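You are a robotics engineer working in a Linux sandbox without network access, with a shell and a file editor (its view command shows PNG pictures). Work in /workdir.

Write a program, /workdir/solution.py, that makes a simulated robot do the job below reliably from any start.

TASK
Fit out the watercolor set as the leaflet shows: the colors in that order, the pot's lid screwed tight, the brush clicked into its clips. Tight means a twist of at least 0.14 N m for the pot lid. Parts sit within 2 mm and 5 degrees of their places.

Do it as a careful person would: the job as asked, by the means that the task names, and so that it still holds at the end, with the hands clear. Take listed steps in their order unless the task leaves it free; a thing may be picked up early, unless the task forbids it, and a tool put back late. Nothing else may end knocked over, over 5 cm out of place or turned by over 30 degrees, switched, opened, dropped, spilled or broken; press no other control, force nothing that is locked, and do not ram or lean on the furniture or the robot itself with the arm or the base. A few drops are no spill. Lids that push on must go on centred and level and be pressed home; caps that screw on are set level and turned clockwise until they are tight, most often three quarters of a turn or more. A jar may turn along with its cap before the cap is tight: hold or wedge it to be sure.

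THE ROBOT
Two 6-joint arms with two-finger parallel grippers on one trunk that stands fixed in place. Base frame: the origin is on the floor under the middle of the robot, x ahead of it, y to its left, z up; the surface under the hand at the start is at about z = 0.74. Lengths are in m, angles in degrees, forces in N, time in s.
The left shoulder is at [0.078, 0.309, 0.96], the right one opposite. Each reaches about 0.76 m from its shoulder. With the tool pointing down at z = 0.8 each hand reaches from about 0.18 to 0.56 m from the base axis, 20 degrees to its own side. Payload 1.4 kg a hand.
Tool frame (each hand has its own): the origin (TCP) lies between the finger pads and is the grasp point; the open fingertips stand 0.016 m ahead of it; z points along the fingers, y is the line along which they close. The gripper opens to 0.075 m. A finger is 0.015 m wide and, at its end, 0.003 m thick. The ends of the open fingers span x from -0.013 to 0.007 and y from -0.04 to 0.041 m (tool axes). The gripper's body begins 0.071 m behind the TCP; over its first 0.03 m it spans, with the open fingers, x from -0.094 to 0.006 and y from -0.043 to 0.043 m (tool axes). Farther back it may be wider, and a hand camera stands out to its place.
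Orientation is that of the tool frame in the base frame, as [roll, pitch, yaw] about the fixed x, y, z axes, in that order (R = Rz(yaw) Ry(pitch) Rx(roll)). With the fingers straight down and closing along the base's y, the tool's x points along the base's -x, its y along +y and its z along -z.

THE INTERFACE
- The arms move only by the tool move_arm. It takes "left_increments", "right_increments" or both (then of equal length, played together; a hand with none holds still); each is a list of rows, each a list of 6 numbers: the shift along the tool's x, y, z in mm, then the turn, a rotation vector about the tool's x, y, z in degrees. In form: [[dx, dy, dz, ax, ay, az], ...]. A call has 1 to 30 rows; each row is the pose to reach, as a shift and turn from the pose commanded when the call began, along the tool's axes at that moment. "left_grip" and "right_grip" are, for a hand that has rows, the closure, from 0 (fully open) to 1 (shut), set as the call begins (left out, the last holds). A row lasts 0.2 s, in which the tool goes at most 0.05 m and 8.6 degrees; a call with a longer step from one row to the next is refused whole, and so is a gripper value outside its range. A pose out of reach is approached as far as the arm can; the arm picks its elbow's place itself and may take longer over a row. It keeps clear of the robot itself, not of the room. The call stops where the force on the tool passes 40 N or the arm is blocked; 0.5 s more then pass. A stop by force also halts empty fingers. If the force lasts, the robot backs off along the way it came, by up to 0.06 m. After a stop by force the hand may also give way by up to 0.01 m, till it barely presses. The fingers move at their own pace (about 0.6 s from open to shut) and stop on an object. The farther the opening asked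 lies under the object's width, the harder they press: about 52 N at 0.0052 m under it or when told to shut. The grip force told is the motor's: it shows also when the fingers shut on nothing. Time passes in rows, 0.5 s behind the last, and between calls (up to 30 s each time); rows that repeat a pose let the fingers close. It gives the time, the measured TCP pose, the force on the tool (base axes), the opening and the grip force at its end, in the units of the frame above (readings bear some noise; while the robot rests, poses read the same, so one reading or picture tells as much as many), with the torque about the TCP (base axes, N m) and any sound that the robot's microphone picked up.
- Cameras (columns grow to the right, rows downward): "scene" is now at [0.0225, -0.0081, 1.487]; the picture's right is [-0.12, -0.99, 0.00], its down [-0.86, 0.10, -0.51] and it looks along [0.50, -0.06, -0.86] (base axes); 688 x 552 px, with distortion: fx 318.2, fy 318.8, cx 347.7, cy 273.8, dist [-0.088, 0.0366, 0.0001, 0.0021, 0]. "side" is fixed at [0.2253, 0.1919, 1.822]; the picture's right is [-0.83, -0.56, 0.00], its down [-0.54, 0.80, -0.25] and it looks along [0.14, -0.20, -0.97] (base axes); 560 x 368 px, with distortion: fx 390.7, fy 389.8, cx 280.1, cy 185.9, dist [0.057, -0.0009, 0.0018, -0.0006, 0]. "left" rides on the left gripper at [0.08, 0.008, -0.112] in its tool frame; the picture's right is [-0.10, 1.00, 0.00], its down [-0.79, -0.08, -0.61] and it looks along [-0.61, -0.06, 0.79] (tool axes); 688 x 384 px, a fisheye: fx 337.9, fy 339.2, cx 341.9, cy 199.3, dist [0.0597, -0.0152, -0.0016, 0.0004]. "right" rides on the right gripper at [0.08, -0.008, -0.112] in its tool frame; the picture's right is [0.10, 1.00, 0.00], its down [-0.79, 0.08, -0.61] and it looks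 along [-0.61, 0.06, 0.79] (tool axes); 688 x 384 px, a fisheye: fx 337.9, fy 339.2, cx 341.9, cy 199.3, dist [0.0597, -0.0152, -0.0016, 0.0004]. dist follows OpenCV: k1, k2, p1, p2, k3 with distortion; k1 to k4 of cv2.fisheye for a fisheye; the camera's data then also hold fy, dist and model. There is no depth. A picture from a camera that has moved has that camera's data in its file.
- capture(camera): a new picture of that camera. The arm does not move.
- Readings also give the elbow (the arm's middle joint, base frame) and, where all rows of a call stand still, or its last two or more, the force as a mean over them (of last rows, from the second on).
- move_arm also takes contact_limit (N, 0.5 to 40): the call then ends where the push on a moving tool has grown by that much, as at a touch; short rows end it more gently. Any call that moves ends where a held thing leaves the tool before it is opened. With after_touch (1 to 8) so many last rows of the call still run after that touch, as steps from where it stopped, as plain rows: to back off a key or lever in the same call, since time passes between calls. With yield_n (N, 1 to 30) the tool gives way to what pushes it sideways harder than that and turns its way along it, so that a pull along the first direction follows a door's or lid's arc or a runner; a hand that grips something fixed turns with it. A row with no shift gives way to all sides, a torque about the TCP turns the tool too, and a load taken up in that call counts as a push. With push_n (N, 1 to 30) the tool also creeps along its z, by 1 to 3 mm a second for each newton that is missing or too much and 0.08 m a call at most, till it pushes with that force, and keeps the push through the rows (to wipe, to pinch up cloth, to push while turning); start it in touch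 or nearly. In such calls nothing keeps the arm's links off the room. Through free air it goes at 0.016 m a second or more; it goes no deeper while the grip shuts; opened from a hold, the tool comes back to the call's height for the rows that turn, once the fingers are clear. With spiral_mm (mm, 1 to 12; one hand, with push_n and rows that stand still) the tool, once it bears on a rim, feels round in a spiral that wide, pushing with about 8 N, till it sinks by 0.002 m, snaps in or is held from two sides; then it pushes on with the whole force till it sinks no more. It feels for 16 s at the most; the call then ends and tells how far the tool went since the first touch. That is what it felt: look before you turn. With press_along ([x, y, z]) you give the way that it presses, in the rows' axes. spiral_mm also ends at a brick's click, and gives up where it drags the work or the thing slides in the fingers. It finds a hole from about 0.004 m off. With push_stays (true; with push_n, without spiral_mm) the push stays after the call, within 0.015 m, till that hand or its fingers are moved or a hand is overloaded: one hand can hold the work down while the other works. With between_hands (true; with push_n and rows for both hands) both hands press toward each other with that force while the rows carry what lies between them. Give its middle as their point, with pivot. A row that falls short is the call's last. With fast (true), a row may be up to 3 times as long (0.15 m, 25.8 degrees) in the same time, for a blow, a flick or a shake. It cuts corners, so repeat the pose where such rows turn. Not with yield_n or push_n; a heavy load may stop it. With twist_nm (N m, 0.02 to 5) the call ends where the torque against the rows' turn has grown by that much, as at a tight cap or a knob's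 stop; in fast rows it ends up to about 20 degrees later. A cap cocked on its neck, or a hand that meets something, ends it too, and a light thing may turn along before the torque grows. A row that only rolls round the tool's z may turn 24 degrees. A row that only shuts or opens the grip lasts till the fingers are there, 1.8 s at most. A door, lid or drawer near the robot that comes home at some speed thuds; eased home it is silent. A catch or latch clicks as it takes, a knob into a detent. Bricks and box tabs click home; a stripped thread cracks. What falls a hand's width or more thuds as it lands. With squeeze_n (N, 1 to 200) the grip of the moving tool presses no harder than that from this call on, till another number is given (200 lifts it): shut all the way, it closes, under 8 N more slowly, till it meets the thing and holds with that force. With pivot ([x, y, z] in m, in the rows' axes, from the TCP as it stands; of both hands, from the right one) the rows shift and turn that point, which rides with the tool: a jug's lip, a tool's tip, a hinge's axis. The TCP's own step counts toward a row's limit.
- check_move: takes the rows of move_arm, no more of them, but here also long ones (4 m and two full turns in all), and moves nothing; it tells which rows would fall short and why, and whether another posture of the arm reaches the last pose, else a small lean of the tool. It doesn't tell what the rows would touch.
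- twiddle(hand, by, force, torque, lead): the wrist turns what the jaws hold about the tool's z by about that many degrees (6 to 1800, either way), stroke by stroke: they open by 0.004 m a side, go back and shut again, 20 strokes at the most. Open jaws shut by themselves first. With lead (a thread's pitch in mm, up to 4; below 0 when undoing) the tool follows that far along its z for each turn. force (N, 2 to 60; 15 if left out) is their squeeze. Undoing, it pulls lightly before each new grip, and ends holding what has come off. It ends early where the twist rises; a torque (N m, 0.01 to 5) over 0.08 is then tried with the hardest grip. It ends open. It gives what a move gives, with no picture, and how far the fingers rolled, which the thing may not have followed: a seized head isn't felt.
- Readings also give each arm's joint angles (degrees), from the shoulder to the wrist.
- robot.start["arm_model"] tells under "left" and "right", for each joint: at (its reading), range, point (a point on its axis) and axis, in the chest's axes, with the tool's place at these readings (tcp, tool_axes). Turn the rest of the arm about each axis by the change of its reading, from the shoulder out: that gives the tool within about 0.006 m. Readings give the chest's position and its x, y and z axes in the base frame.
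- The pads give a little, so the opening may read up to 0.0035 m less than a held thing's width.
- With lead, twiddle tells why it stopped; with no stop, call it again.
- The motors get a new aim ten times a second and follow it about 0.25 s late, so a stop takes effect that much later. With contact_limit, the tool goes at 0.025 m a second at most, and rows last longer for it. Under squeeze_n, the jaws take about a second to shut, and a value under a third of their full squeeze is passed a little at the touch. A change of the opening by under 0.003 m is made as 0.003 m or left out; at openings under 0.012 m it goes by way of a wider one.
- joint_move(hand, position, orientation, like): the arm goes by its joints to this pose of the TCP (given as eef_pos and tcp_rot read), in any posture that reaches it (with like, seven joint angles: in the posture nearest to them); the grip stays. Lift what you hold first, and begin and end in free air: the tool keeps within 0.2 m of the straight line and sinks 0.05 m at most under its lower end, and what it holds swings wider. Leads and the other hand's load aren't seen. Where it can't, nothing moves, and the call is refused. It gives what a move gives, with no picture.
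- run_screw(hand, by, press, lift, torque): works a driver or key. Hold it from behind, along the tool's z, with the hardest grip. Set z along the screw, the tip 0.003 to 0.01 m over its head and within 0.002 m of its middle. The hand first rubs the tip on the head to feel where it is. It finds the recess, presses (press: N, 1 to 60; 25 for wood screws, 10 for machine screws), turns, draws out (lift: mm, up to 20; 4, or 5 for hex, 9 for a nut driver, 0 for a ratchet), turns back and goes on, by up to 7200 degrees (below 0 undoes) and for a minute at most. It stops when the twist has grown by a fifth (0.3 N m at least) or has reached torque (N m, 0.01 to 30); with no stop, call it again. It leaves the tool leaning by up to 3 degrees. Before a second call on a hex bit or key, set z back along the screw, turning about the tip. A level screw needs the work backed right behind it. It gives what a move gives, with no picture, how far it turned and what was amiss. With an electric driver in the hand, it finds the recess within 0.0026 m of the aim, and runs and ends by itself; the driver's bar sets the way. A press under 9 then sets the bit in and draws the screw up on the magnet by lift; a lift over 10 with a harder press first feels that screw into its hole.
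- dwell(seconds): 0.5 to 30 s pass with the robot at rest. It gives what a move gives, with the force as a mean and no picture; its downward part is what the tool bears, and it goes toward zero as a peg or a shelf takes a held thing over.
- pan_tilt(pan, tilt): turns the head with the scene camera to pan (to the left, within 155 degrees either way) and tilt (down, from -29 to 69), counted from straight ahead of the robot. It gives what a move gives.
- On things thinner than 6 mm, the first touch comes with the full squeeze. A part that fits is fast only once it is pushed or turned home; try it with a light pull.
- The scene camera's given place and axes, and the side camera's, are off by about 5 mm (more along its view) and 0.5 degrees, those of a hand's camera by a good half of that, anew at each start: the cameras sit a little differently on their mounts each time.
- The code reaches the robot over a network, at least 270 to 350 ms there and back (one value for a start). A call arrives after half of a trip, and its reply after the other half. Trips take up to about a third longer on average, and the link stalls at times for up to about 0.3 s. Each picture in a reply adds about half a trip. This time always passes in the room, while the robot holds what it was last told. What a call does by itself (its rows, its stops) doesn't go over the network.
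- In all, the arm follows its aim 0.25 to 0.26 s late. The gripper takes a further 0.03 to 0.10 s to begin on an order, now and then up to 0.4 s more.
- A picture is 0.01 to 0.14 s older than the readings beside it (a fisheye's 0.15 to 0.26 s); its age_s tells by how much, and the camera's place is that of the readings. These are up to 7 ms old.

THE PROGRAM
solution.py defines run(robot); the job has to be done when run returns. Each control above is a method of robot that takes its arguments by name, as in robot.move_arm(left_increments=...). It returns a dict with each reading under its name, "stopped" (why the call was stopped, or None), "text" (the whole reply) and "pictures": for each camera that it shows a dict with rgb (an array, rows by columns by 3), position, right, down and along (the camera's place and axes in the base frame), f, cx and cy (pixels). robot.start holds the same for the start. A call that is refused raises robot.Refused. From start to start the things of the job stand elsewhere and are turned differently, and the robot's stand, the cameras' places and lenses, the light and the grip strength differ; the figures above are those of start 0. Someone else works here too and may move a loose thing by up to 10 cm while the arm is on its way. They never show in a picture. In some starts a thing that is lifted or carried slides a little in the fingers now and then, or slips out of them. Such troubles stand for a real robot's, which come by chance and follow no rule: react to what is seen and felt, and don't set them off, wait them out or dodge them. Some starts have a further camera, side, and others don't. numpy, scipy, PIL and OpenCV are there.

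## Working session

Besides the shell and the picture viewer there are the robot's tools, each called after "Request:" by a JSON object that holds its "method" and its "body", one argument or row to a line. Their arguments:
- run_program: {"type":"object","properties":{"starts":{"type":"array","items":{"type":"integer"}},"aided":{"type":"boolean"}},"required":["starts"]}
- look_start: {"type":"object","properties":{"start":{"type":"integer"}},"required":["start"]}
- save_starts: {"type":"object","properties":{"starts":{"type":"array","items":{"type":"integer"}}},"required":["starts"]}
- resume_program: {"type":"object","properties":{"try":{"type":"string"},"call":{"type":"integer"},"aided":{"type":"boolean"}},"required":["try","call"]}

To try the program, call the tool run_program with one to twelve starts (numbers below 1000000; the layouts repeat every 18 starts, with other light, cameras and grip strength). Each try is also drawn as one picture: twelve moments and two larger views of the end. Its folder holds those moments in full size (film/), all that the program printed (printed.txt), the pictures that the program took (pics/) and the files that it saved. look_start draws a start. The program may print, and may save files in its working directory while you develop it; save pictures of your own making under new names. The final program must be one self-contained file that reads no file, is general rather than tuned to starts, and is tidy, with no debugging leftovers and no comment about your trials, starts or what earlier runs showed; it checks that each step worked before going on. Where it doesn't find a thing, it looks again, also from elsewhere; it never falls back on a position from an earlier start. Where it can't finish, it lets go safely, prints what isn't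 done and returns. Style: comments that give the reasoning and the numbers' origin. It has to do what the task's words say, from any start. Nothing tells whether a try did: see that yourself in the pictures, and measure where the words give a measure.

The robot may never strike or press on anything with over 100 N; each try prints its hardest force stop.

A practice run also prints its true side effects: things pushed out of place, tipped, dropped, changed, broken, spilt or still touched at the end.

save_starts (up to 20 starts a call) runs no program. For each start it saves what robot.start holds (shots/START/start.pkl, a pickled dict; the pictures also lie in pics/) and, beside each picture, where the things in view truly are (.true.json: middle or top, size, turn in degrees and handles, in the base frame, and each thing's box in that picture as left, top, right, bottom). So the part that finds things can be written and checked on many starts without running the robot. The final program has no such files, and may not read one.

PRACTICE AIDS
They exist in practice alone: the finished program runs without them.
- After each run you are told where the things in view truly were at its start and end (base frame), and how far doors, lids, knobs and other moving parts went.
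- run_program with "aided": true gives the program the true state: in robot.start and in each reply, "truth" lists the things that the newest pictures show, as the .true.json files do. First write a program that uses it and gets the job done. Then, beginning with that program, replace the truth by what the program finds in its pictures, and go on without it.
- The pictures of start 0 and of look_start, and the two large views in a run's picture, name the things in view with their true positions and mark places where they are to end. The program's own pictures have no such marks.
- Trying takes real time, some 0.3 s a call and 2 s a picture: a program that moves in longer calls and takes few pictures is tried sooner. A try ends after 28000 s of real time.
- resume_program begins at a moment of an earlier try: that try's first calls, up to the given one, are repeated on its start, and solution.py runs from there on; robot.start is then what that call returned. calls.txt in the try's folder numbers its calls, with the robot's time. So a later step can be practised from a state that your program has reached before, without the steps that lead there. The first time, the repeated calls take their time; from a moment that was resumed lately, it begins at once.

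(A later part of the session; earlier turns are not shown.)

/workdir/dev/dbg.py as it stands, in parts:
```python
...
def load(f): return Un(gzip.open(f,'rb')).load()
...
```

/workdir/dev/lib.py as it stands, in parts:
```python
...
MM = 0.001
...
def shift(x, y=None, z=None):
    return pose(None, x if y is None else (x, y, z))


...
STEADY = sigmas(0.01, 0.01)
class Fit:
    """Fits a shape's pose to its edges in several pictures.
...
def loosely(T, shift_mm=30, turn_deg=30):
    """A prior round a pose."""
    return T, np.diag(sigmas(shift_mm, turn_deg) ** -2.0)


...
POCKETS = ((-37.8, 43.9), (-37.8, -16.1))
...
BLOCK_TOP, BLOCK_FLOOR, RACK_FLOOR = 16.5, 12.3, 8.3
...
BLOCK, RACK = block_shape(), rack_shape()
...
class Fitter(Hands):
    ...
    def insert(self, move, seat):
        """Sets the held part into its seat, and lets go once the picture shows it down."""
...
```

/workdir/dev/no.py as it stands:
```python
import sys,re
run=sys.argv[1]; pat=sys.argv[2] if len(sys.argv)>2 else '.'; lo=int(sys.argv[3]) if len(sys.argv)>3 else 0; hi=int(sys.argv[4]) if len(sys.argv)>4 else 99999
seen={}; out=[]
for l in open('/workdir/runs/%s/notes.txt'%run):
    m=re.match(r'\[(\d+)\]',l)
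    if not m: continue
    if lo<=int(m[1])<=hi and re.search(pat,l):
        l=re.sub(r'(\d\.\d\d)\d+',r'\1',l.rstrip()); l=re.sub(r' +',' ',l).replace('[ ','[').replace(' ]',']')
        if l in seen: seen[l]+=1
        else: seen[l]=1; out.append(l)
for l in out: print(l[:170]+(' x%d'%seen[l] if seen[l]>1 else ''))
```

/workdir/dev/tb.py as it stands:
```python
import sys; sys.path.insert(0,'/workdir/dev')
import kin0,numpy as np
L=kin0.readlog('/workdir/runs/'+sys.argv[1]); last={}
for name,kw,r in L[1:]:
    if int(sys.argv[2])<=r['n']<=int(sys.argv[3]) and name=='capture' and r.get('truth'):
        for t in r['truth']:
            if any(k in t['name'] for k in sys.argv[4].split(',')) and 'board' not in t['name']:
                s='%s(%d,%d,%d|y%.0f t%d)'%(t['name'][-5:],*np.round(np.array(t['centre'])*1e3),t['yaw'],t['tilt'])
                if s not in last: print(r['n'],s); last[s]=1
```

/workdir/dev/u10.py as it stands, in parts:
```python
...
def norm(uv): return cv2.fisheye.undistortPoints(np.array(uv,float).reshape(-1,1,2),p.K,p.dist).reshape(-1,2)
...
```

```bash
cd /workdir && cat dev/dbg.py; cat dev/smoke.py; cat build.py; ls runs/037_start103 | head -40; cat dev/ov.py
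```

```text
"""development harness: logging, overlays, checkpoints"""
import lib, pickle, cv2, numpy as np, time, os, gzip, traceback
from lib import *
from kin0 import Log
np.set_printoptions(precision=1,suppress=True,linewidth=220)
F=[None]; R=[None]; T0=time.time()
def note(*w):
    if F[0] is None: F[0]=open('notes.txt','a')
    print('[%d]'%(R[0].n if R[0] else 0),*w,file=F[0],flush=True)
NAMES={id(getattr(lib,n)):n for n in('BLOCK','RACK','CAKE','POT','LID','DISH','BRUSH','JAR')}
for n in ('BLOCK','RACK','CAKE','POT','LID','DISH','BRUSH','JAR'):
    lib.__dict__.update({'_S%s%d'%(n,k):s for k,s in enumerate(getattr(lib,n).solids)}); NAMES.update({id(s):'_S%s%d'%(n,k) for k,s in enumerate(getattr(lib,n).solids)})
for k,v in FINGER_SOLIDS.items():
    for i,s in enumerate(v): lib.__dict__['_F%d%d'%(k,i)]=s; NAMES[id(s)]='_F%d%d'%(k,i)
def _get(p): 
    d={k:v for k,v in p.__dict__.items() if k not in('smooth','grain','open_view')}; return d
def _set(p,d): p.__dict__.update(d)
Picture.__getstate__=_get; Picture.__setstate__=_set
Picture.__copy__=lambda p:(lambda q:(q.__dict__.update(p.__dict__),q)[1])(Picture.__new__(Picture))
Terrain.__getstate__=lambda t:dict(heights=t.heights,grown={})
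class P(pickle.Pickler):
    def persistent_id(s,o):
        if isinstance(o,(Log,Replay)): return 'robot'
        return NAMES.get(id(o))
class Un(pickle.Unpickler):
    def persistent_load(s,k): return R[0] if k=='robot' else getattr(lib,k)
def dump(o,f):
    with gzip.open(f,'wb',1) as h: P(h).dump(o)
def load(f): return Un(gzip.open(f,'rb')).load()
def draw(p,items,k=2):
    im=cv2.resize(p.rgb,None,fx=k,fy=k,interpolation=cv2.INTER_CUBIC); im=np.clip(255*(im/255.)**.75,0,255).astype(np.uint8)
    for it,col in zip(items,((255,0,255),(0,255,255),(255,255,0),(255,0,0))):
        pts=find_edges(it[0],it[1],p,2,it[2] if len(it)>2 else ())[0]
        for u in p.project(apply(it[1],pts)) if len(pts) else []:
            cv2.circle(im,tuple(np.round(((u+.5)*k-.5)*16).astype(int).tolist()),12,col,-1,cv2.LINE_AA,4)
    return im
def show(tag,p,*items):
    os.makedirs('raw',exist_ok=True); dump((p,items,R[0].last.get('truth')),'raw/%04d_%s.pkl'%(R[0].n,tag))
def wrap(robot):
    R[0]=Log(robot); return R[0]
def mark(job,name):
    dump((R[0].n,job),'ck_%04d.pkl'%R[0].n); note('MARK',name,'real %.0f'%(time.time()-T0),'clock',R[0].__dict__.get('clock'))
def restore(path):
    n,job=load(path)
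    if R[0]: R[0].n=n
    new=Job.__new__(Job); fresh={p.name:p for p in [make_rack(),make_pot(),make_lid(),make_jar(),make_dish(),make_brush()]+[make_cake(*c) for c in {**WARM,**COOL}.items()]}
    for old in set(job.parts+[job.pot,job.lid,job.jar]):
        for k,v in fresh[old.name].__dict__.items():
            if k not in('T','seat','last_seen') and not k.startswith('state_') or k not in old.__dict__: setattr(old,k,v)
    job.helper=job.__dict__.get('helper')
    for a in job.arms: a.kin.low=np.maximum(a.kin.low,rad([-95,-60,32,-88,12,-118])); a.kin.high=np.minimum(a.kin.high,rad([95,118,168,88,168,118]))
    return job
KEY={'rack':'pan rack','cake':'watercolor cake','pot':'water pot','lid':'pot lid','dish':'mixing dish','brush':'travel brush'}
def truth(job,part,seat):
    """nearest true thing of that kind, in the true block frame"""
    tr=R[0].last.get('truth')
    if not tr: return
    b=[t for t in tr if 'block' in t['name']]
    if not b: return
    b=b[0]; B=shift(*b['centre'][:2],.74)@rz(b['yaw']); want=apply(seat,part.middle if part.shape is not JAR else (0,0,.023))
    if part.shape is BRUSH: want=np.array([-.010,-.064,.028])
    c=[(apply(inv(B),np.array(t['centre']))-want,t) for t in tr if KEY[part.name.split()[-1]]==t['name']]
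    if c:
        d,t=min(c,key=lambda e:np.linalg.norm(e[0])); note('TRUE',part.name,d*1e3,'tilt',t['tilt'],'yaw',round((t['yaw']-b['yaw']+90)%180-90,1),t['foot_top_z'])
lib.note=note; lib.show=show; lib.truth=truth; lib.mark=mark
def tr(*names):
    for t in R[0].last.get('truth') or []:
        if any(n in t['name'] for n in names) and 'board' not in t['name']: note('   T',t['name'],t['centre'],'yaw',t['yaw'],'tilt',t['tilt'],t['foot_top_z'],{k:v for k,v in t.items() if k not in('name','centre','yaw','tilt','foot_top_z','box','size')} or '')
def extra(reply):
    return [l for l in reply['text'].split('\n') if not l.startswith(('left_','right_','clock','chest','head','right joints','left joints'))]
def guarded(f):
    try: f()
    except Exception: note('CRASH',traceback.format_exc())
    note('END real %.0f'%(time.time()-T0))
class Done(BaseException): pass
class Replay:
    """plays a run's log back, for offline debugging"""
    class Refused(Exception): pass
    def __init__(s,run):
        import kin0
        from PIL import Image
        s.d='/workdir/runs/'+run; s.L=kin0.readlog(s.d); s.start=s.L[0][2]; s.files={n:c['file'] for n,_,c,_,_ in kin0.shots(s.d)}; s.i=0; s.n=0; s.last={}
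        s.first=s.L[1][2]['n']-1
    def __getattr__(s,name):
        def f(**kw):
            from PIL import Image
            s.i+=1
            if s.i>=len(s.L): raise Done()
            nm,_,r=s.L[s.i]; s.n=r['n']
            if nm!=name: print('replay parts at',s.n,nm,name); raise Done()
            if name=='capture': r['pictures'][kw['camera']]['rgb']=np.array(Image.open(s.files[r['n']]))
            s.last=r
            return r
        return f
def replay(run):
    import sys
    F[0]=sys.stdout; R[0]=Replay(run); lib.show=lambda *a:None; lib.mark=lambda *a:None
    return R[0]
def resume(run,n):
    """the job at the last checkpoint before call n, with the log set to play on from there"""
    import glob
    rp=replay(run); f=[f for f in sorted(glob.glob(rp.d+'/ck_*')) if int(f[-8:-4])<=n][-1]
    job=restore(f); rp.i=rp.n-rp.first; return job
def keep(tag,*things): dump((things,R[0].last.get('truth'),R[0].start.get('truth')),'keep_%04d_%s.pkl'%(R[0].n,tag))
lib.keep=keep
class Capped(BaseException): pass
CAP=[1e9,1e9]; TROUBLES=[0]
_note=note
def note(*w):
    _note(*w)
    if w and w[0]=='TROUBLE': TROUBLES[0]+=1
    if time.time()-T0>CAP[0] or TROUBLES[0]>CAP[1]: CAP[:]=1e9,1e9; raise Capped()
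lib.note=note
def guarded(f,seconds=1e9,troubles=1e9):
    CAP[:]=seconds,troubles
    try: f()
    except Capped: note('CAPPED')
    except Exception: note('CRASH',traceback.format_exc())
    note('END real %.0f'%(time.time()-T0))
"""runs the job's code on an ideal arm with stale pictures, to shake out plain errors"""
import sys; sys.path.insert(0,'/workdir/dev')
from dbg import *
import dbg, glob
class Fake:
    class Refused(Exception): pass
    def __init__(s): s.n=0; s.last={}; s.job=None
    def reply(s,T):
        r=dict(stopped=None,clock=1.,heard='snap' if s.n%7==0 else None)
        for a in s.job.arms:
            P=T.get(a.name,a.kin.forward(a.aim))
            r[a.name+'_eef_pos']=P[:3,3]; r[a.name+'_tcp_rot']=Rotation.from_matrix(P[:3,:3]).as_euler('xyz',degrees=True)
            r[a.name+'_opening']=s.open; r[a.name+'_force']=[0,0,0]; r[a.name+'_ft_torque']=list(-a.hand[:3,2]*s.tq)
        return r
    open=.075; tq=0; width=.02
    def move_arm(s,**k):
        s.n+=1; T={}
        for a in s.job.arms:
            if a.name+'_increments' in k:
                rows=np.array(k[a.name+'_increments']); assert len(rows)<=30
                T[a.name]=a.kin.forward(a.aim)@from_twist(rows[-1]*sigmas(1,1))
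            if a.name+'_grip' in k:
                s.open=max(.075*(1-k[a.name+'_grip']),s.width)
                if s.width==.037 and s.open==.037: s.tq=.4
                else: s.tq=0
        return s.reply(T)
    def joint_move(s,hand,position,orientation): return s.reply({hand:pose(Rotation.from_euler('xyz',orientation,degrees=True).as_matrix(),position)})
f=Fake(); R[0]=f; F[0]=sys.stdout; lib.show=lambda *a:None; lib.mark=lambda *a:None; lib.truth=lambda *a:None
for ck in sys.argv[1:]:
    job=restore(ck); f.job=job
    for a in job.arms: a.snapped=False
    def look(a):
        a.picture=copy(a.picture); a.picture.T=a.hand@a.lens; return a.view(a.opening)
    Arm.look=look
    Job.sight=lambda s,p,sc:s.block
    real=Hands.inspect
    def insp(s,part,arm,hand,opening,leeway=1):
        T=part.T; seat=part.seat
        try: real(s,part,arm,hand,opening)
        except Trouble as t: print('inspect:',t)
        part.T=T; return T
    Job.inspect=insp
    rin=Hands.in_hand
    def inh(s,move):
        h=move.held; p,_=rin(s,move); move.held=h; return p,True
    Job.in_hand=inh
    rj=Fitter.judge
    def judge(s,part,seat,pictures,benefit=.03):
        rj(s,part,seat,pictures,benefit); part.T=s.block@seat; part.seat=seat; return True
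    Job.judge=judge
    rt=Hands.take
    def take(s,move): f.width=move.grasp.width-MM; return rt(s,move)
    Job.take=take
    rg=Fitter.tighten
    def tighten(s,move): f.width=.037; r=rg(s,move); f.width=move.grasp.width-MM; return r
    Job.tighten=tighten
    rr=Fitter.run_down
    def rd(s,lid,force): f.width=.042; return rr(s,lid,force)
    Job.run_down=rd
    t=time.time(); job.fit_out(); job.review(); job.finish(); print(job.undone(),time.time()-t)
import glob,sys
parts=sorted(glob.glob('/workdir/src/p*.py'))
s='\n\n\n'.join(open(p).read().strip('\n') for p in parts)+'\n'
open('/workdir/dev/lib.py','w').write(s)
if len(sys.argv)>1: open('/workdir/solution.py','w').write(s)
print(len(s.splitlines()),'lines')
calls.txt
ck_0080.pkl
ck_0206.pkl
ck_0230.pkl
ck_0253.pkl
ck_0277.pkl
ck_0310.pkl
ck_0333.pkl
ck_0356.pkl
ck_0379.pkl
ck_0434.pkl
ck_0461.pkl
ck_0487.pkl
ck_0510.pkl
ck_0582.pkl
ck_0629.pkl
ck_0659.pkl
ck_0689.pkl
film
film.png
keep_0080_pictures.pkl
log.pkl
notes.txt
pics
printed.txt
raw
solution.py
import sys,cv2,glob,numpy as np
sys.path.insert(0,'/workdir/dev')
from dbg import *
# ov.py run cols scale [x0,y0,x1,y1 (in picture px) | full] n...
d=glob.glob('/workdir/runs/'+sys.argv[1]+'*')[0]; cols=int(sys.argv[2]); sc=float(sys.argv[3]); crop=None; ims=[]; bare=False
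for n in sys.argv[4:]:
    if ',' in n: crop=list(map(int,n.split(','))); continue
    if n=='full': crop=None; continue
    if n=='bare': bare=True; continue
    if '_start' in n: d=glob.glob('/workdir/runs/'+n)[0]; continue
    for f in sorted(glob.glob(d+'/raw/%04d_*'%int(n))):
        p,items,_=load(f); im=draw(p,[] if bare else items,sc)[:,:,::-1].copy()
        if crop: im=im[int(crop[1]*sc):int(crop[3]*sc),int(crop[0]*sc):int(crop[2]*sc)].copy()
        cv2.putText(im,f.split('/')[-1][:-4],(4,18),0,.6,(0,0,255),2); ims.append(im)
H=max(i.shape[0] for i in ims);W=max(i.shape[1] for i in ims)
ims=[cv2.copyMakeBorder(i,0,H-i.shape[0],0,W-i.shape[1],0) for i in ims]
while len(ims)%cols: ims.append(ims[0]*0)
cv2.imwrite('/workdir/tmp/a.png',np.vstack([np.hstack(ims[i:i+cols]) for i in range(0,len(ims),cols)]))
```

```bash
cd /workdir && python dev/ov.py 037_start103 2 1.3 111 114 144 175
```

```text
(no output)
```

View /workdir/tmp/a.png

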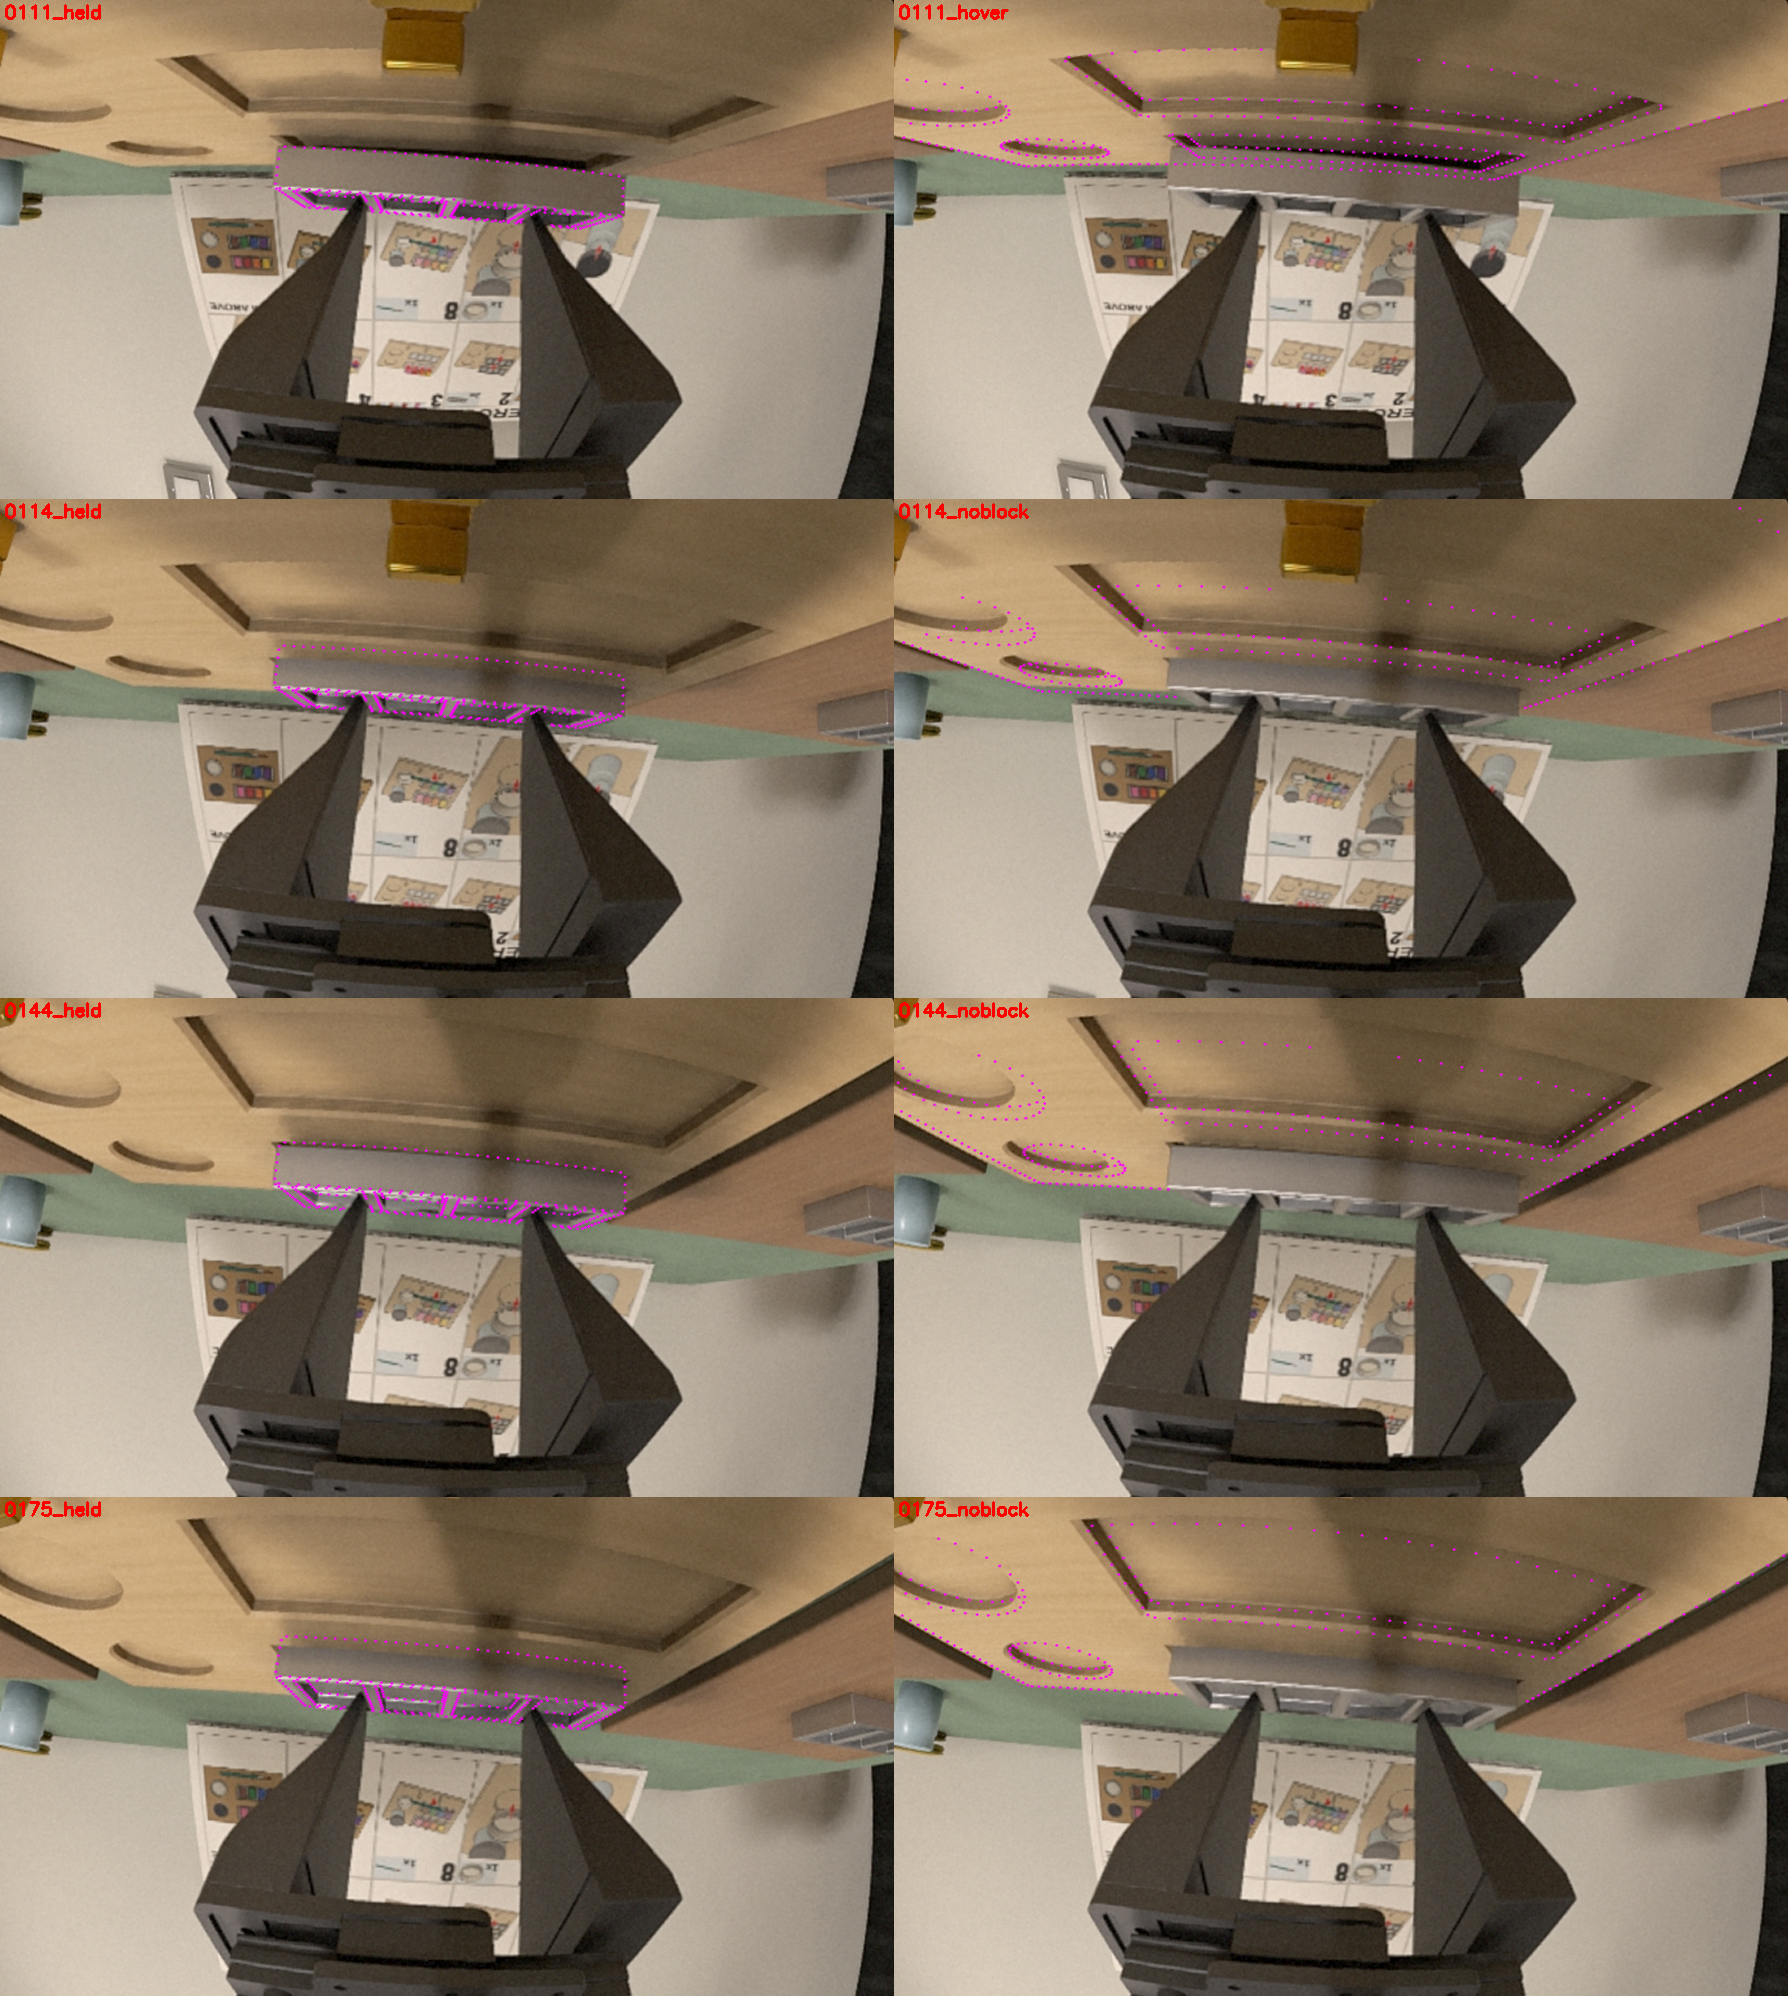

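```bash
cd /workdir && cat > dev/b1.py <<'EOF'
import sys; sys.path.insert(0,'/workdir/dev')
from dbg import *
import glob
d='/workdir/runs/037_start103'
for n,n0 in ((108,105),(114,111),(138,135),(144,141),(169,166),(175,172),(199,196)):
    p,items,_=load(glob.glob(d+'/raw/%04d_held.pkl'%n)[0]); T=items[0][1]
    B=load(glob.glob(d+'/raw/%04d_hover.pkl'%n0)[0])[1][0][1]
    seats=[shift(np.r_[c,BLOCK_FLOOR]*MM) for c in POCKETS]
    seat=min(seats,key=lambda s:np.linalg.norm((B@s-T)[:3,3]))
    screens=[(T,s) for s in RACK.solids]
    G=shift((T-B@seat)[:3,3]*(1,1,0))@B
    print(n,'part off',(T-B@seat)[:3,3]/MM)
    for g in (B,G):
        for radii in ((10, 7, 5, 3, 2, 2), (4, 3, 2, 2)):
            f=Fit(BLOCK,g,[p],loosely(g,4,0.6),radii,screens,STEADY)
            print('   %.2f'%f.support,(f.T-B)[:3,3]/MM, 'set',(T-f.T@seat)[:3,3]/MM)
EOF
OMP_NUM_THREADS=1 python dev/b1.py
```

```text
108 part off [1.4 3.6 4.4]
   0.47 [-0.9  0.3 -0.4] set [2.3 3.7 4. ]
   0.51 [-1.2 -0.6  0.1] set [3.2 3.6 3.9]
   0.46 [-0.4  0.1 -0.4] set [1.7 3.9 3.9]
   0.48 [-0.7  1.9  0. ] set [2.  1.9 4.5]
114 part off [-6.4 -3.7 -2.6]
   0.24 [ 2.4  1.2 -1.2] set [-8.3 -5.7 -0.7]
   0.26 [ 2.6 -0.2 -0.5] set [-9.3 -3.1 -2.1]
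   0.40 [ 1.  -4.5 -1.8] set [-6.7  0.2 -1.3]
   0.32 [-6.5 -4.2  0.5] set [ 0.5  0.1 -3.6]
138 part off [0.9 4.4 3.9]
   0.38 [ 0.7 -0.3 -0.6] set [0.1 4.9 4.1]
   0.39 [ 0.7 -0.2 -0.5] set [0.1 4.8 4.2]
   0.40 [-2.2  3.1  0.8] set [2.7 1.9 2.7]
   0.38 [-1.3  3.4  0.7] set [2.1 1.3 2.9]
144 part off [-6.3 -4.7  0.2]
   0.37 [-0.2  1.3  0.2] set [-6.2 -6.   0.3]
   0.37 [-0.2  1.3  0.1] set [-6.2 -5.9  0.3]
   0.49 [-6.5 -6.1 -1.6] set [0.  1.7 1.7]
   0.41 [-5.9 -5.3 -1.4] set [-0.4  0.5  2.1]
169 part off [-0.9  0.   3.4]
   0.52 [ 0.1 -0.1 -0.4] set [-0.8 -0.1  3.7]
   0.52 [ 0.2 -0.1 -0.4] set [-0.8 -0.1  3.7]
   0.52 [ 0.1 -0.1 -0.4] set [-0.8 -0.1  3.7]
   0.52 [ 0.2 -0.1 -0.4] set [-0.8 -0.1  3.7]
175 part off [-3.7 -2.2 -1.5]
   0.38 [ 3.3 -1.9 -1.5] set [-7.2 -0.  -0.1]
   0.33 [ 0.6 -0.3 -0.3] set [-4.3 -1.9 -1.4]
   0.59 [-4.3 -3.5 -1.2] set [ 0.6  1.4 -0.5]
   0.47 [-2.8 -3.5 -1.2] set [-1.   1.4 -0.3]
199 part off [ 0.2  1.1 -0.1]
   0.56 [ 0.4  0.7 -0.6] set [0.1 0.1 0.3]
   0.59 [-0.1 -0.4 -0.2] set [ 0.9  1.  -0.2]
   0.56 [ 0.4  0.7 -0.6] set [0.1 0.1 0.3]
   0.56 [ 0.4  0.7 -0.6] set [0.1 0.1 0.3]
```

```bash
cd /workdir && python dev/no.py 037_start102 "JUDGE|TRUE|MARK review" 590 610 | cut -c1-200; python dev/no.py 037_start102 "JUDGE orange" 0 610 | cut -c1-200; python dev/ov.py 037_start102 3 1.0 602 >/dev/null; ls runs/037_start102/raw | tail -12
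```

```text
[591] JUDGE brush seated 0.62/0.71 wrong 0 0.41 free 0.62/0.72 [-1.5 0.2 -0.6 0. 0.8 0.] [-1.3 0.1 -0.5 0. 0.6 0.]
[591] TRUE brush [-1.2 -0. 1.] tilt 20 yaw -1.0 [0.76, 0.77]
[591] MARK review real 2050 clock 1280.1
[600] JUDGE yellow cake seated 0.83/0.74 wrong 4 0.71 free 0.77/0.65 [0.4 -1.7 3.4 -1.3 -2.9 -0.3] [0.4 -0.1 0.2 0. -0. -0.4]
[600] TRUE yellow cake [0.1 0. 0.1] tilt 0 yaw 0.0 [0.76, 0.77]
[600] JUDGE orange cake seated 0.55/0.54 wrong 1 0.73 free 0.65/0.74 [0.7 -0.4 2.7 0.6 -6. 0.1] [0. -1.1 0.4 -0.1 -0.1 -2.3]
[600] TRUE orange cake [0.3 -0.1 0.1] tilt 0 yaw 0.0 [0.76, 0.77]
[600] JUDGE red cake seated 0.78/0.66 wrong 7 0.69 free 0.83/0.75 [-0.4 -0.7 3.4 0.3 -2.6 0.2] [0.3 -0.9 0.3 -0. -0.1 0.6]
[600] TRUE red cake [0.3 0.3 0.5] tilt 0 yaw 0.0 [0.76, 0.77]
[600] JUDGE pink cake seated 0.74/0.65 wrong 3 0.71 free 0.77/0.67 [0.3 1.6 0.8 5.6 -3.5 2.7] [-0.3 -1.2 0.2 0. -0.1 0.1]
[600] TRUE pink cake [-0.2 0.2 0.2] tilt 0 yaw 0.0 [0.76, 0.77]
[600] JUDGE purple cake seated 0.74/0.68 wrong 2 0.75 free 0.77/0.73 [-0.8 3.6 4.8 1. -3.4 0.6] [-0.6 2.2 0.4 0. -0. 0.4]
[600] TRUE purple cake [-1.7 1.7 0.6] tilt 0 yaw 0.0 [0.76, 0.77]
[600] JUDGE blue cake seated 0.73/0.64 wrong 2 0.67 free 0.73/0.63 [0.4 0.3 3.8 1.6 -7.2 1.5] [-0.3 0.8 0.7 -0.1 -0.1 -1.4]
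[600] TRUE blue cake [-0.9 -0.2 0.5] tilt 0 yaw -1.0 [0.76, 0.77]
[600] JUDGE green cake seated 0.77/0.65 wrong 2 0.66 free 0.77/0.65 [0.7 1.7 4.6 -0.5 -8.5 0.4] [-1. 0.8 0.4 -0. -0.1 -0.1]
[600] TRUE green cake [-0.6 0.3 0.5] tilt 0 yaw -1.0 [0.76, 0.77]
[600] JUDGE brown cake seated 0.79/0.69 wrong 1 0.63 free 0.80/0.70 [1.1 1. 2.5 0.7 -6.6 1.5] [0.2 1.1 0.2 0. -0. 1.1]
[600] TRUE brown cake [-0.7 0.6 0.6] tilt 0 yaw -1.0 [0.76, 0.77]
[600] JUDGE closed pot seated 0.80/0.79 wrong 5 0.74 free 0.77/0.72 [0.4 0.3 -0.9 -0.2 0.5 -0.] [0.2 0.3 0.1 -0.1 0.1 2.]
[600] TRUE closed pot [0.6 -0.8 0.7] tilt 0 yaw 62.0 [0.75, 0.79]
[600] JUDGE dish seated 0.64/0.66 wrong 7 0.62 free 0.65/0.68 [-1.1 0.6 1. -0.3 1.3 -0.] [-0.3 0.5 0. -0. 0. -2.]
[600] TRUE dish [-0.6 -0.4 0.6] tilt 0 yaw 0.0 [0.75, 0.77]
[600] JUDGE brush seated 0.68/0.74 wrong 0 0.68 free 0.73/0.79 [1.4 0.6 0.4 -0.7 0.8 0.] [-0.1 0.1 0.4 -0.3 -0.1 -0.]
[600] TRUE brush [-1.2 -0. 1.] tilt 20 yaw -1.0 [0.76, 0.77]
[170] JUDGE orange cake seated 0.79/0.72 wrong 3 0.57 free 0.81/0.76 [0.7 -0. -0.2 -1.1 -2.3 -0.] [0.2 -0.1 0. 0. -0.2 0.1]
[193] JUDGE orange cake seated 0.83/0.78 wrong 7 0.60 free 0.83/0.78 [0.3 0.5 -0. -0.3 -0.8 -0.3] [0.1 0.5 -0. -0. -0. -0.5]
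[600] JUDGE orange cake seated 0.55/0.54 wrong 1 0.73 free 0.65/0.74 [0.7 -0.4 2.7 0.6 -6. 0.1] [0. -1.1 0.4 -0.1 -0.1 -2.3]
0578_held.pkl
0581_clips.pkl
0581_held.pkl
0591_judge0.pkl
0591_judge1.pkl
0593_survey.pkl
0596_survey.pkl
0598_survey.pkl
0600_judge0.pkl
0600_judge1.pkl
0600_judge2.pkl
0600_survey.pklTraceback (most recent call last):
  File "/workdir/dev/ov.py", line 15, in <module>
    H=max(i.shape[0] for i in ims);W=max(i.shape[1] for i in ims)
ValueError: max() iterable argument is empty
```

```bash
cd /workdir && python dev/no.py 037_start104 "PLAN|TROUBLE|drag|snatch|pulled|inspect|set |insert|JUDGE|TRUE" 80 160 | cut -c1-170; python dev/tb.py 037_start104 60 160 rack; echo; python dev/no.py 037_start109 "PLAN|TROUBLE|drag|snatch|pulled|inspect|set |insert|closed|bite|JUDGE|TRUE" 80 230 | cut -c1-170; python dev/tb.py 037_start109 60 230 rack
```

```text
[87] PLAN rack right w 53 lean 36 36 cost 6.2 [290. -25. 740.]
[92] inspect rack merit 0.53 0.78 [-11.9 -20.3 7.6 22.6 -12.6 62.6] foot 725.1
[92] TROUBLE the rack lies otherwise than was thought
[96] inspect rack merit 0.60 0.67 [-63.3 0.1 -7.5 -2.5 1.5 -2.3] foot 712.2
[96] TROUBLE the rack lies otherwise than was thought
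[96] TROUBLE the rack is out of reach
[105] PLAN rack right w 38 lean 30 30 cost 4.4 last
[110] inspect rack merit 0.74 0.71 [-0.2 -2.7 -0. 0. -0. 0.3] foot 740.0
[115] insert (-1, 1) 1
[120] set [-1.3 -1.3 1.4] tilt 5
[120] TRUE rack [-1.7 -2.3 4.2] tilt 3 yaw 1.0 [0.75, 0.77]
[128] JUDGE rack seated 0.57/0.42 wrong 2 0.62 free 0.73/0.62 [0.4 -3.8 2.1 -7.2 0.3 0.9] [0. -1.1 0.3 -0.3 -0.2 2.8]
[128] TRUE rack [-0.8 -3.4 3.2] tilt 8 yaw 1.0 [0.75, 0.77]
[128] TROUBLE the rack doesn't sit right
[128] PLAN rack right w 38 lean 13 10 cost 4.1 last
[133] inspect rack merit 0.65 0.59 [-0.6 4.4 -0.5 7.2 -0.4 -0.2] foot 753.9
[138] insert (1, 1) 1
[143] set [0.8 2.1 -2.1] tilt 0
[143] TRUE rack [0.5 0.5 2.2] tilt 3 yaw 0.0 [0.75, 0.76]
[151] JUDGE rack seated 0.70/0.62 wrong 0 0.50 free 0.70/0.62 [0.9 0.8 -0.5 0.6 -0.2 -0.1] [0.9 0.6 -0.3 0.4 -0.2 -0.1]
[151] TRUE rack [0.5 0.5 0.2] tilt 0 yaw 0.0 [0.75, 0.76]
[151] PLAN rack left w 38 lean 8 8 cost 0.4 last
[159] inspect rack merit 0.76 0.63 [1. 0.6 -0.6 -0. -0. -0.1] foot 747.4
60  rack(443,194,754|y-88 t0)
60  rack(594,-5,746|y89 t0)
92  rack(587,-64,746|y89 t0)
114  rack(585,-64,747|y90 t0)
117  rack(483,-26,783|y95 t8)
120  rack(487,-15,763|y96 t3)
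125  rack(487,-15,762|y96 t8)
137  rack(489,-15,762|y96 t8)
140  rack(482,-10,780|y95 t15)
143  rack(491,-16,761|y95 t3)
148  rack(491,-16,759|y95 t0)

[84] inspect rack merit 0.72 0.61 [-0.4 0.9 0.2 0. -0. 0.5] foot 740.2
[84] drag left [-35. 0. 0.] [23.1 84.7 36.6 1.2 96. 77.7]
[87] pulled [-43.2 5.7 -3.6] [5.9, -1.0, 1.9]
[92] inspect rack merit 0.72 0.55 [8.3 -0.4 -1. 0. 0. 1.5] foot 739.2
[96] inspect rack merit 0.75 0.59 [0.3 0.6 -0. -0. -0. -0.1] foot 740.0
[99] snatch left 2.41 0.00 [29.1 78.6 37.5 12.5 107. 13.2]
[108] PLAN rack right w 53 lean 36 36 cost 7.9 last
[115] inspect rack merit 0.36 0.43 [-3.8 -29.7 31.6 8.2 -11.5 72.2] foot 767.6
[115] TROUBLE the rack lies otherwise than was thought
[115] PLAN rack right w 53 lean 50 49 cost 10.8 last
[120] inspect rack merit 0.35 0.31 [-61. 0.3 5.6 9.8 -5.9 -0.5] foot 751.3
[120] TROUBLE the rack isn't where it was
[140] inspect rack merit 0.77 0.63 [-0.5 -0.8 -1.4 -0. -0. -0.4] foot 738.6
[145] snatch right 3.00 0.00 [23.4 82.1 30.8 16.7 89. 2.1]
[151] TROUBLE the fingers don't get hold of the rack
[155] inspect rack merit 0.72 0.61 [-0.6 -1.9 0. 0. -0. 7.3] foot 738.6
[159] snatch right 3.45 0.00 [21.3 81.2 32.3 16.3 87. 0.4]
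[168] PLAN rack right w 53 lean 41 41 cost 8.4 last
[172] inspect rack merit 0.70 0.59 [0.4 1.4 -0.6 0. 0. -0.6] foot 747.4
[176] closed 54.4 of 53 [-1.7 0.3 -1. -0.2 -0.4 0.]
[177] bite off -1.3 [0.4 0.1 1.3]
[178] insert (1, 1) 1
[183] set [-2.8 0.5 3.] tilt 1
[183] TRUE rack [-2.6 0. 5.2] tilt 1 yaw 0.0 [0.75, 0.77]
[190] JUDGE rack seated 0.64/0.49 wrong 0 0.57 free 0.72/0.60 [-3.2 0.7 1.8 0.2 2.5 -0.7] [-2.5 2.2 0.1 0.6 0.3 -2.5]
[190] TRUE rack [-2.6 0. 3.2] tilt 3 yaw 0.0 [0.75, 0.77]
[190] TROUBLE the rack doesn't sit right
[190] PLAN rack right w 53 lean 36 36 cost 11.9 last
[194] inspect rack merit 0.64 0.51 [-0.3 -1.9 0.2 -0.1 -2.5 -1.] foot 754.9
[200] closed 54.4 of 53 [-3.6 0.1 -1.5 -0.1 -0.5 0.4]
[201] bite off -3.5 [2.2 -0.5 3.5]
[202] insert (-1, -1) 1
[207] set [-0.4 -1.4 -0.3] tilt 2
[207] TRUE rack [-0.8 0.8 0.2] tilt 0 yaw 0.0 [0.75, 0.76]
[214] JUDGE rack seated 0.70/0.56 wrong 3 0.51 free 0.75/0.64 [-0. 0.5 -0.4 -0.8 0.1 0.2] [-0. 0.7 -0.4 0.1 0.2 0.]
[214] TRUE rack [-0.7 -0.2 0.2] tilt 0 yaw 0.0 [0.75, 0.76]
[214] PLAN rack left w 53 lean 24 24 cost 6.5 [440. -100. 740.]
[222] inspect rack merit 0.74 0.60 [-0.3 0.9 0.3 -0. 0. 0.1] foot 748.3
[226] closed 54.4 of 53 [-1.7 -0.3 0.2 0.1 -0.4 -0.1]
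[227] bite off -0.9 [2. -0.1 0.9]
61  rack(582,155,754|y-92 t0)
61  rack(733,-22,746|y118 t0)
90  rack(693,-15,746|y119 t0)
101  rack(695,-21,746|y107 t0)
147  rack(689,-25,747|y114 t2)
153  rack(696,-21,746|y114 t0)
161  rack(690,-21,756|y114 t1)
164  rack(442,110,758|y90 t4)
170  rack(451,119,754|y89 t0)
177  rack(451,120,754|y89 t0)
180  rack(612,-74,774|y86 t9)
183  rack(621,-74,764|y87 t1)
188  rack(621,-74,762|y87 t3)
201  rack(621,-73,762|y87 t3)
204  rack(621,-87,778|y89 t6)
207  rack(619,-75,759|y88 t0)
212  rack(618,-75,759|y88 t0)
230  rack(448,-102,764|y-100 t2)
```

```bash
cd /workdir && python dev/no.py 037_start109 "in hand|snatch|settle" 96 166 | cut -c1-170; python dev/ov.py 037_start109 2 1.0 101 104 147 161 | head
```

```text
[97] settle [0.2 -1. 1.1]
[99] snatch left 2.41 0.00 [29.1 78.6 37.5 12.5 107. 13.2]
[101] in hand 0.56 0.76 [-1.5 0.3 3.9 0.5 9.8 -1.1]
[104] in hand 0.49 0.48 [7. 0.6 3.8 -0.4 0.5 0.9]
[141] settle [1.8 1.2 2.8]
[142] settle [0.9 1.8 2.]
[143] settle [2.2 -0.4 1.5]
[145] snatch right 3.00 0.00 [23.4 82.1 30.8 16.7 89. 2.1]
[147] in hand 0.44 0.32 [-0. -0. -0.1 0.5 -0. -0.4]
[156] settle [4.3 2.1 2.1]
[157] settle [-1.3 0.9 1.2]
[159] snatch right 3.45 0.00 [21.3 81.2 32.3 16.3 87. 0.4]
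[161] in hand 0.68 0.66 [-0.9 0.1 2.4 -0.2 8.1 -0.1]
[164] in hand 0.65 0.58 [-0.4 -0.1 -0.3 -0.2 -0.2 -0.1]
```

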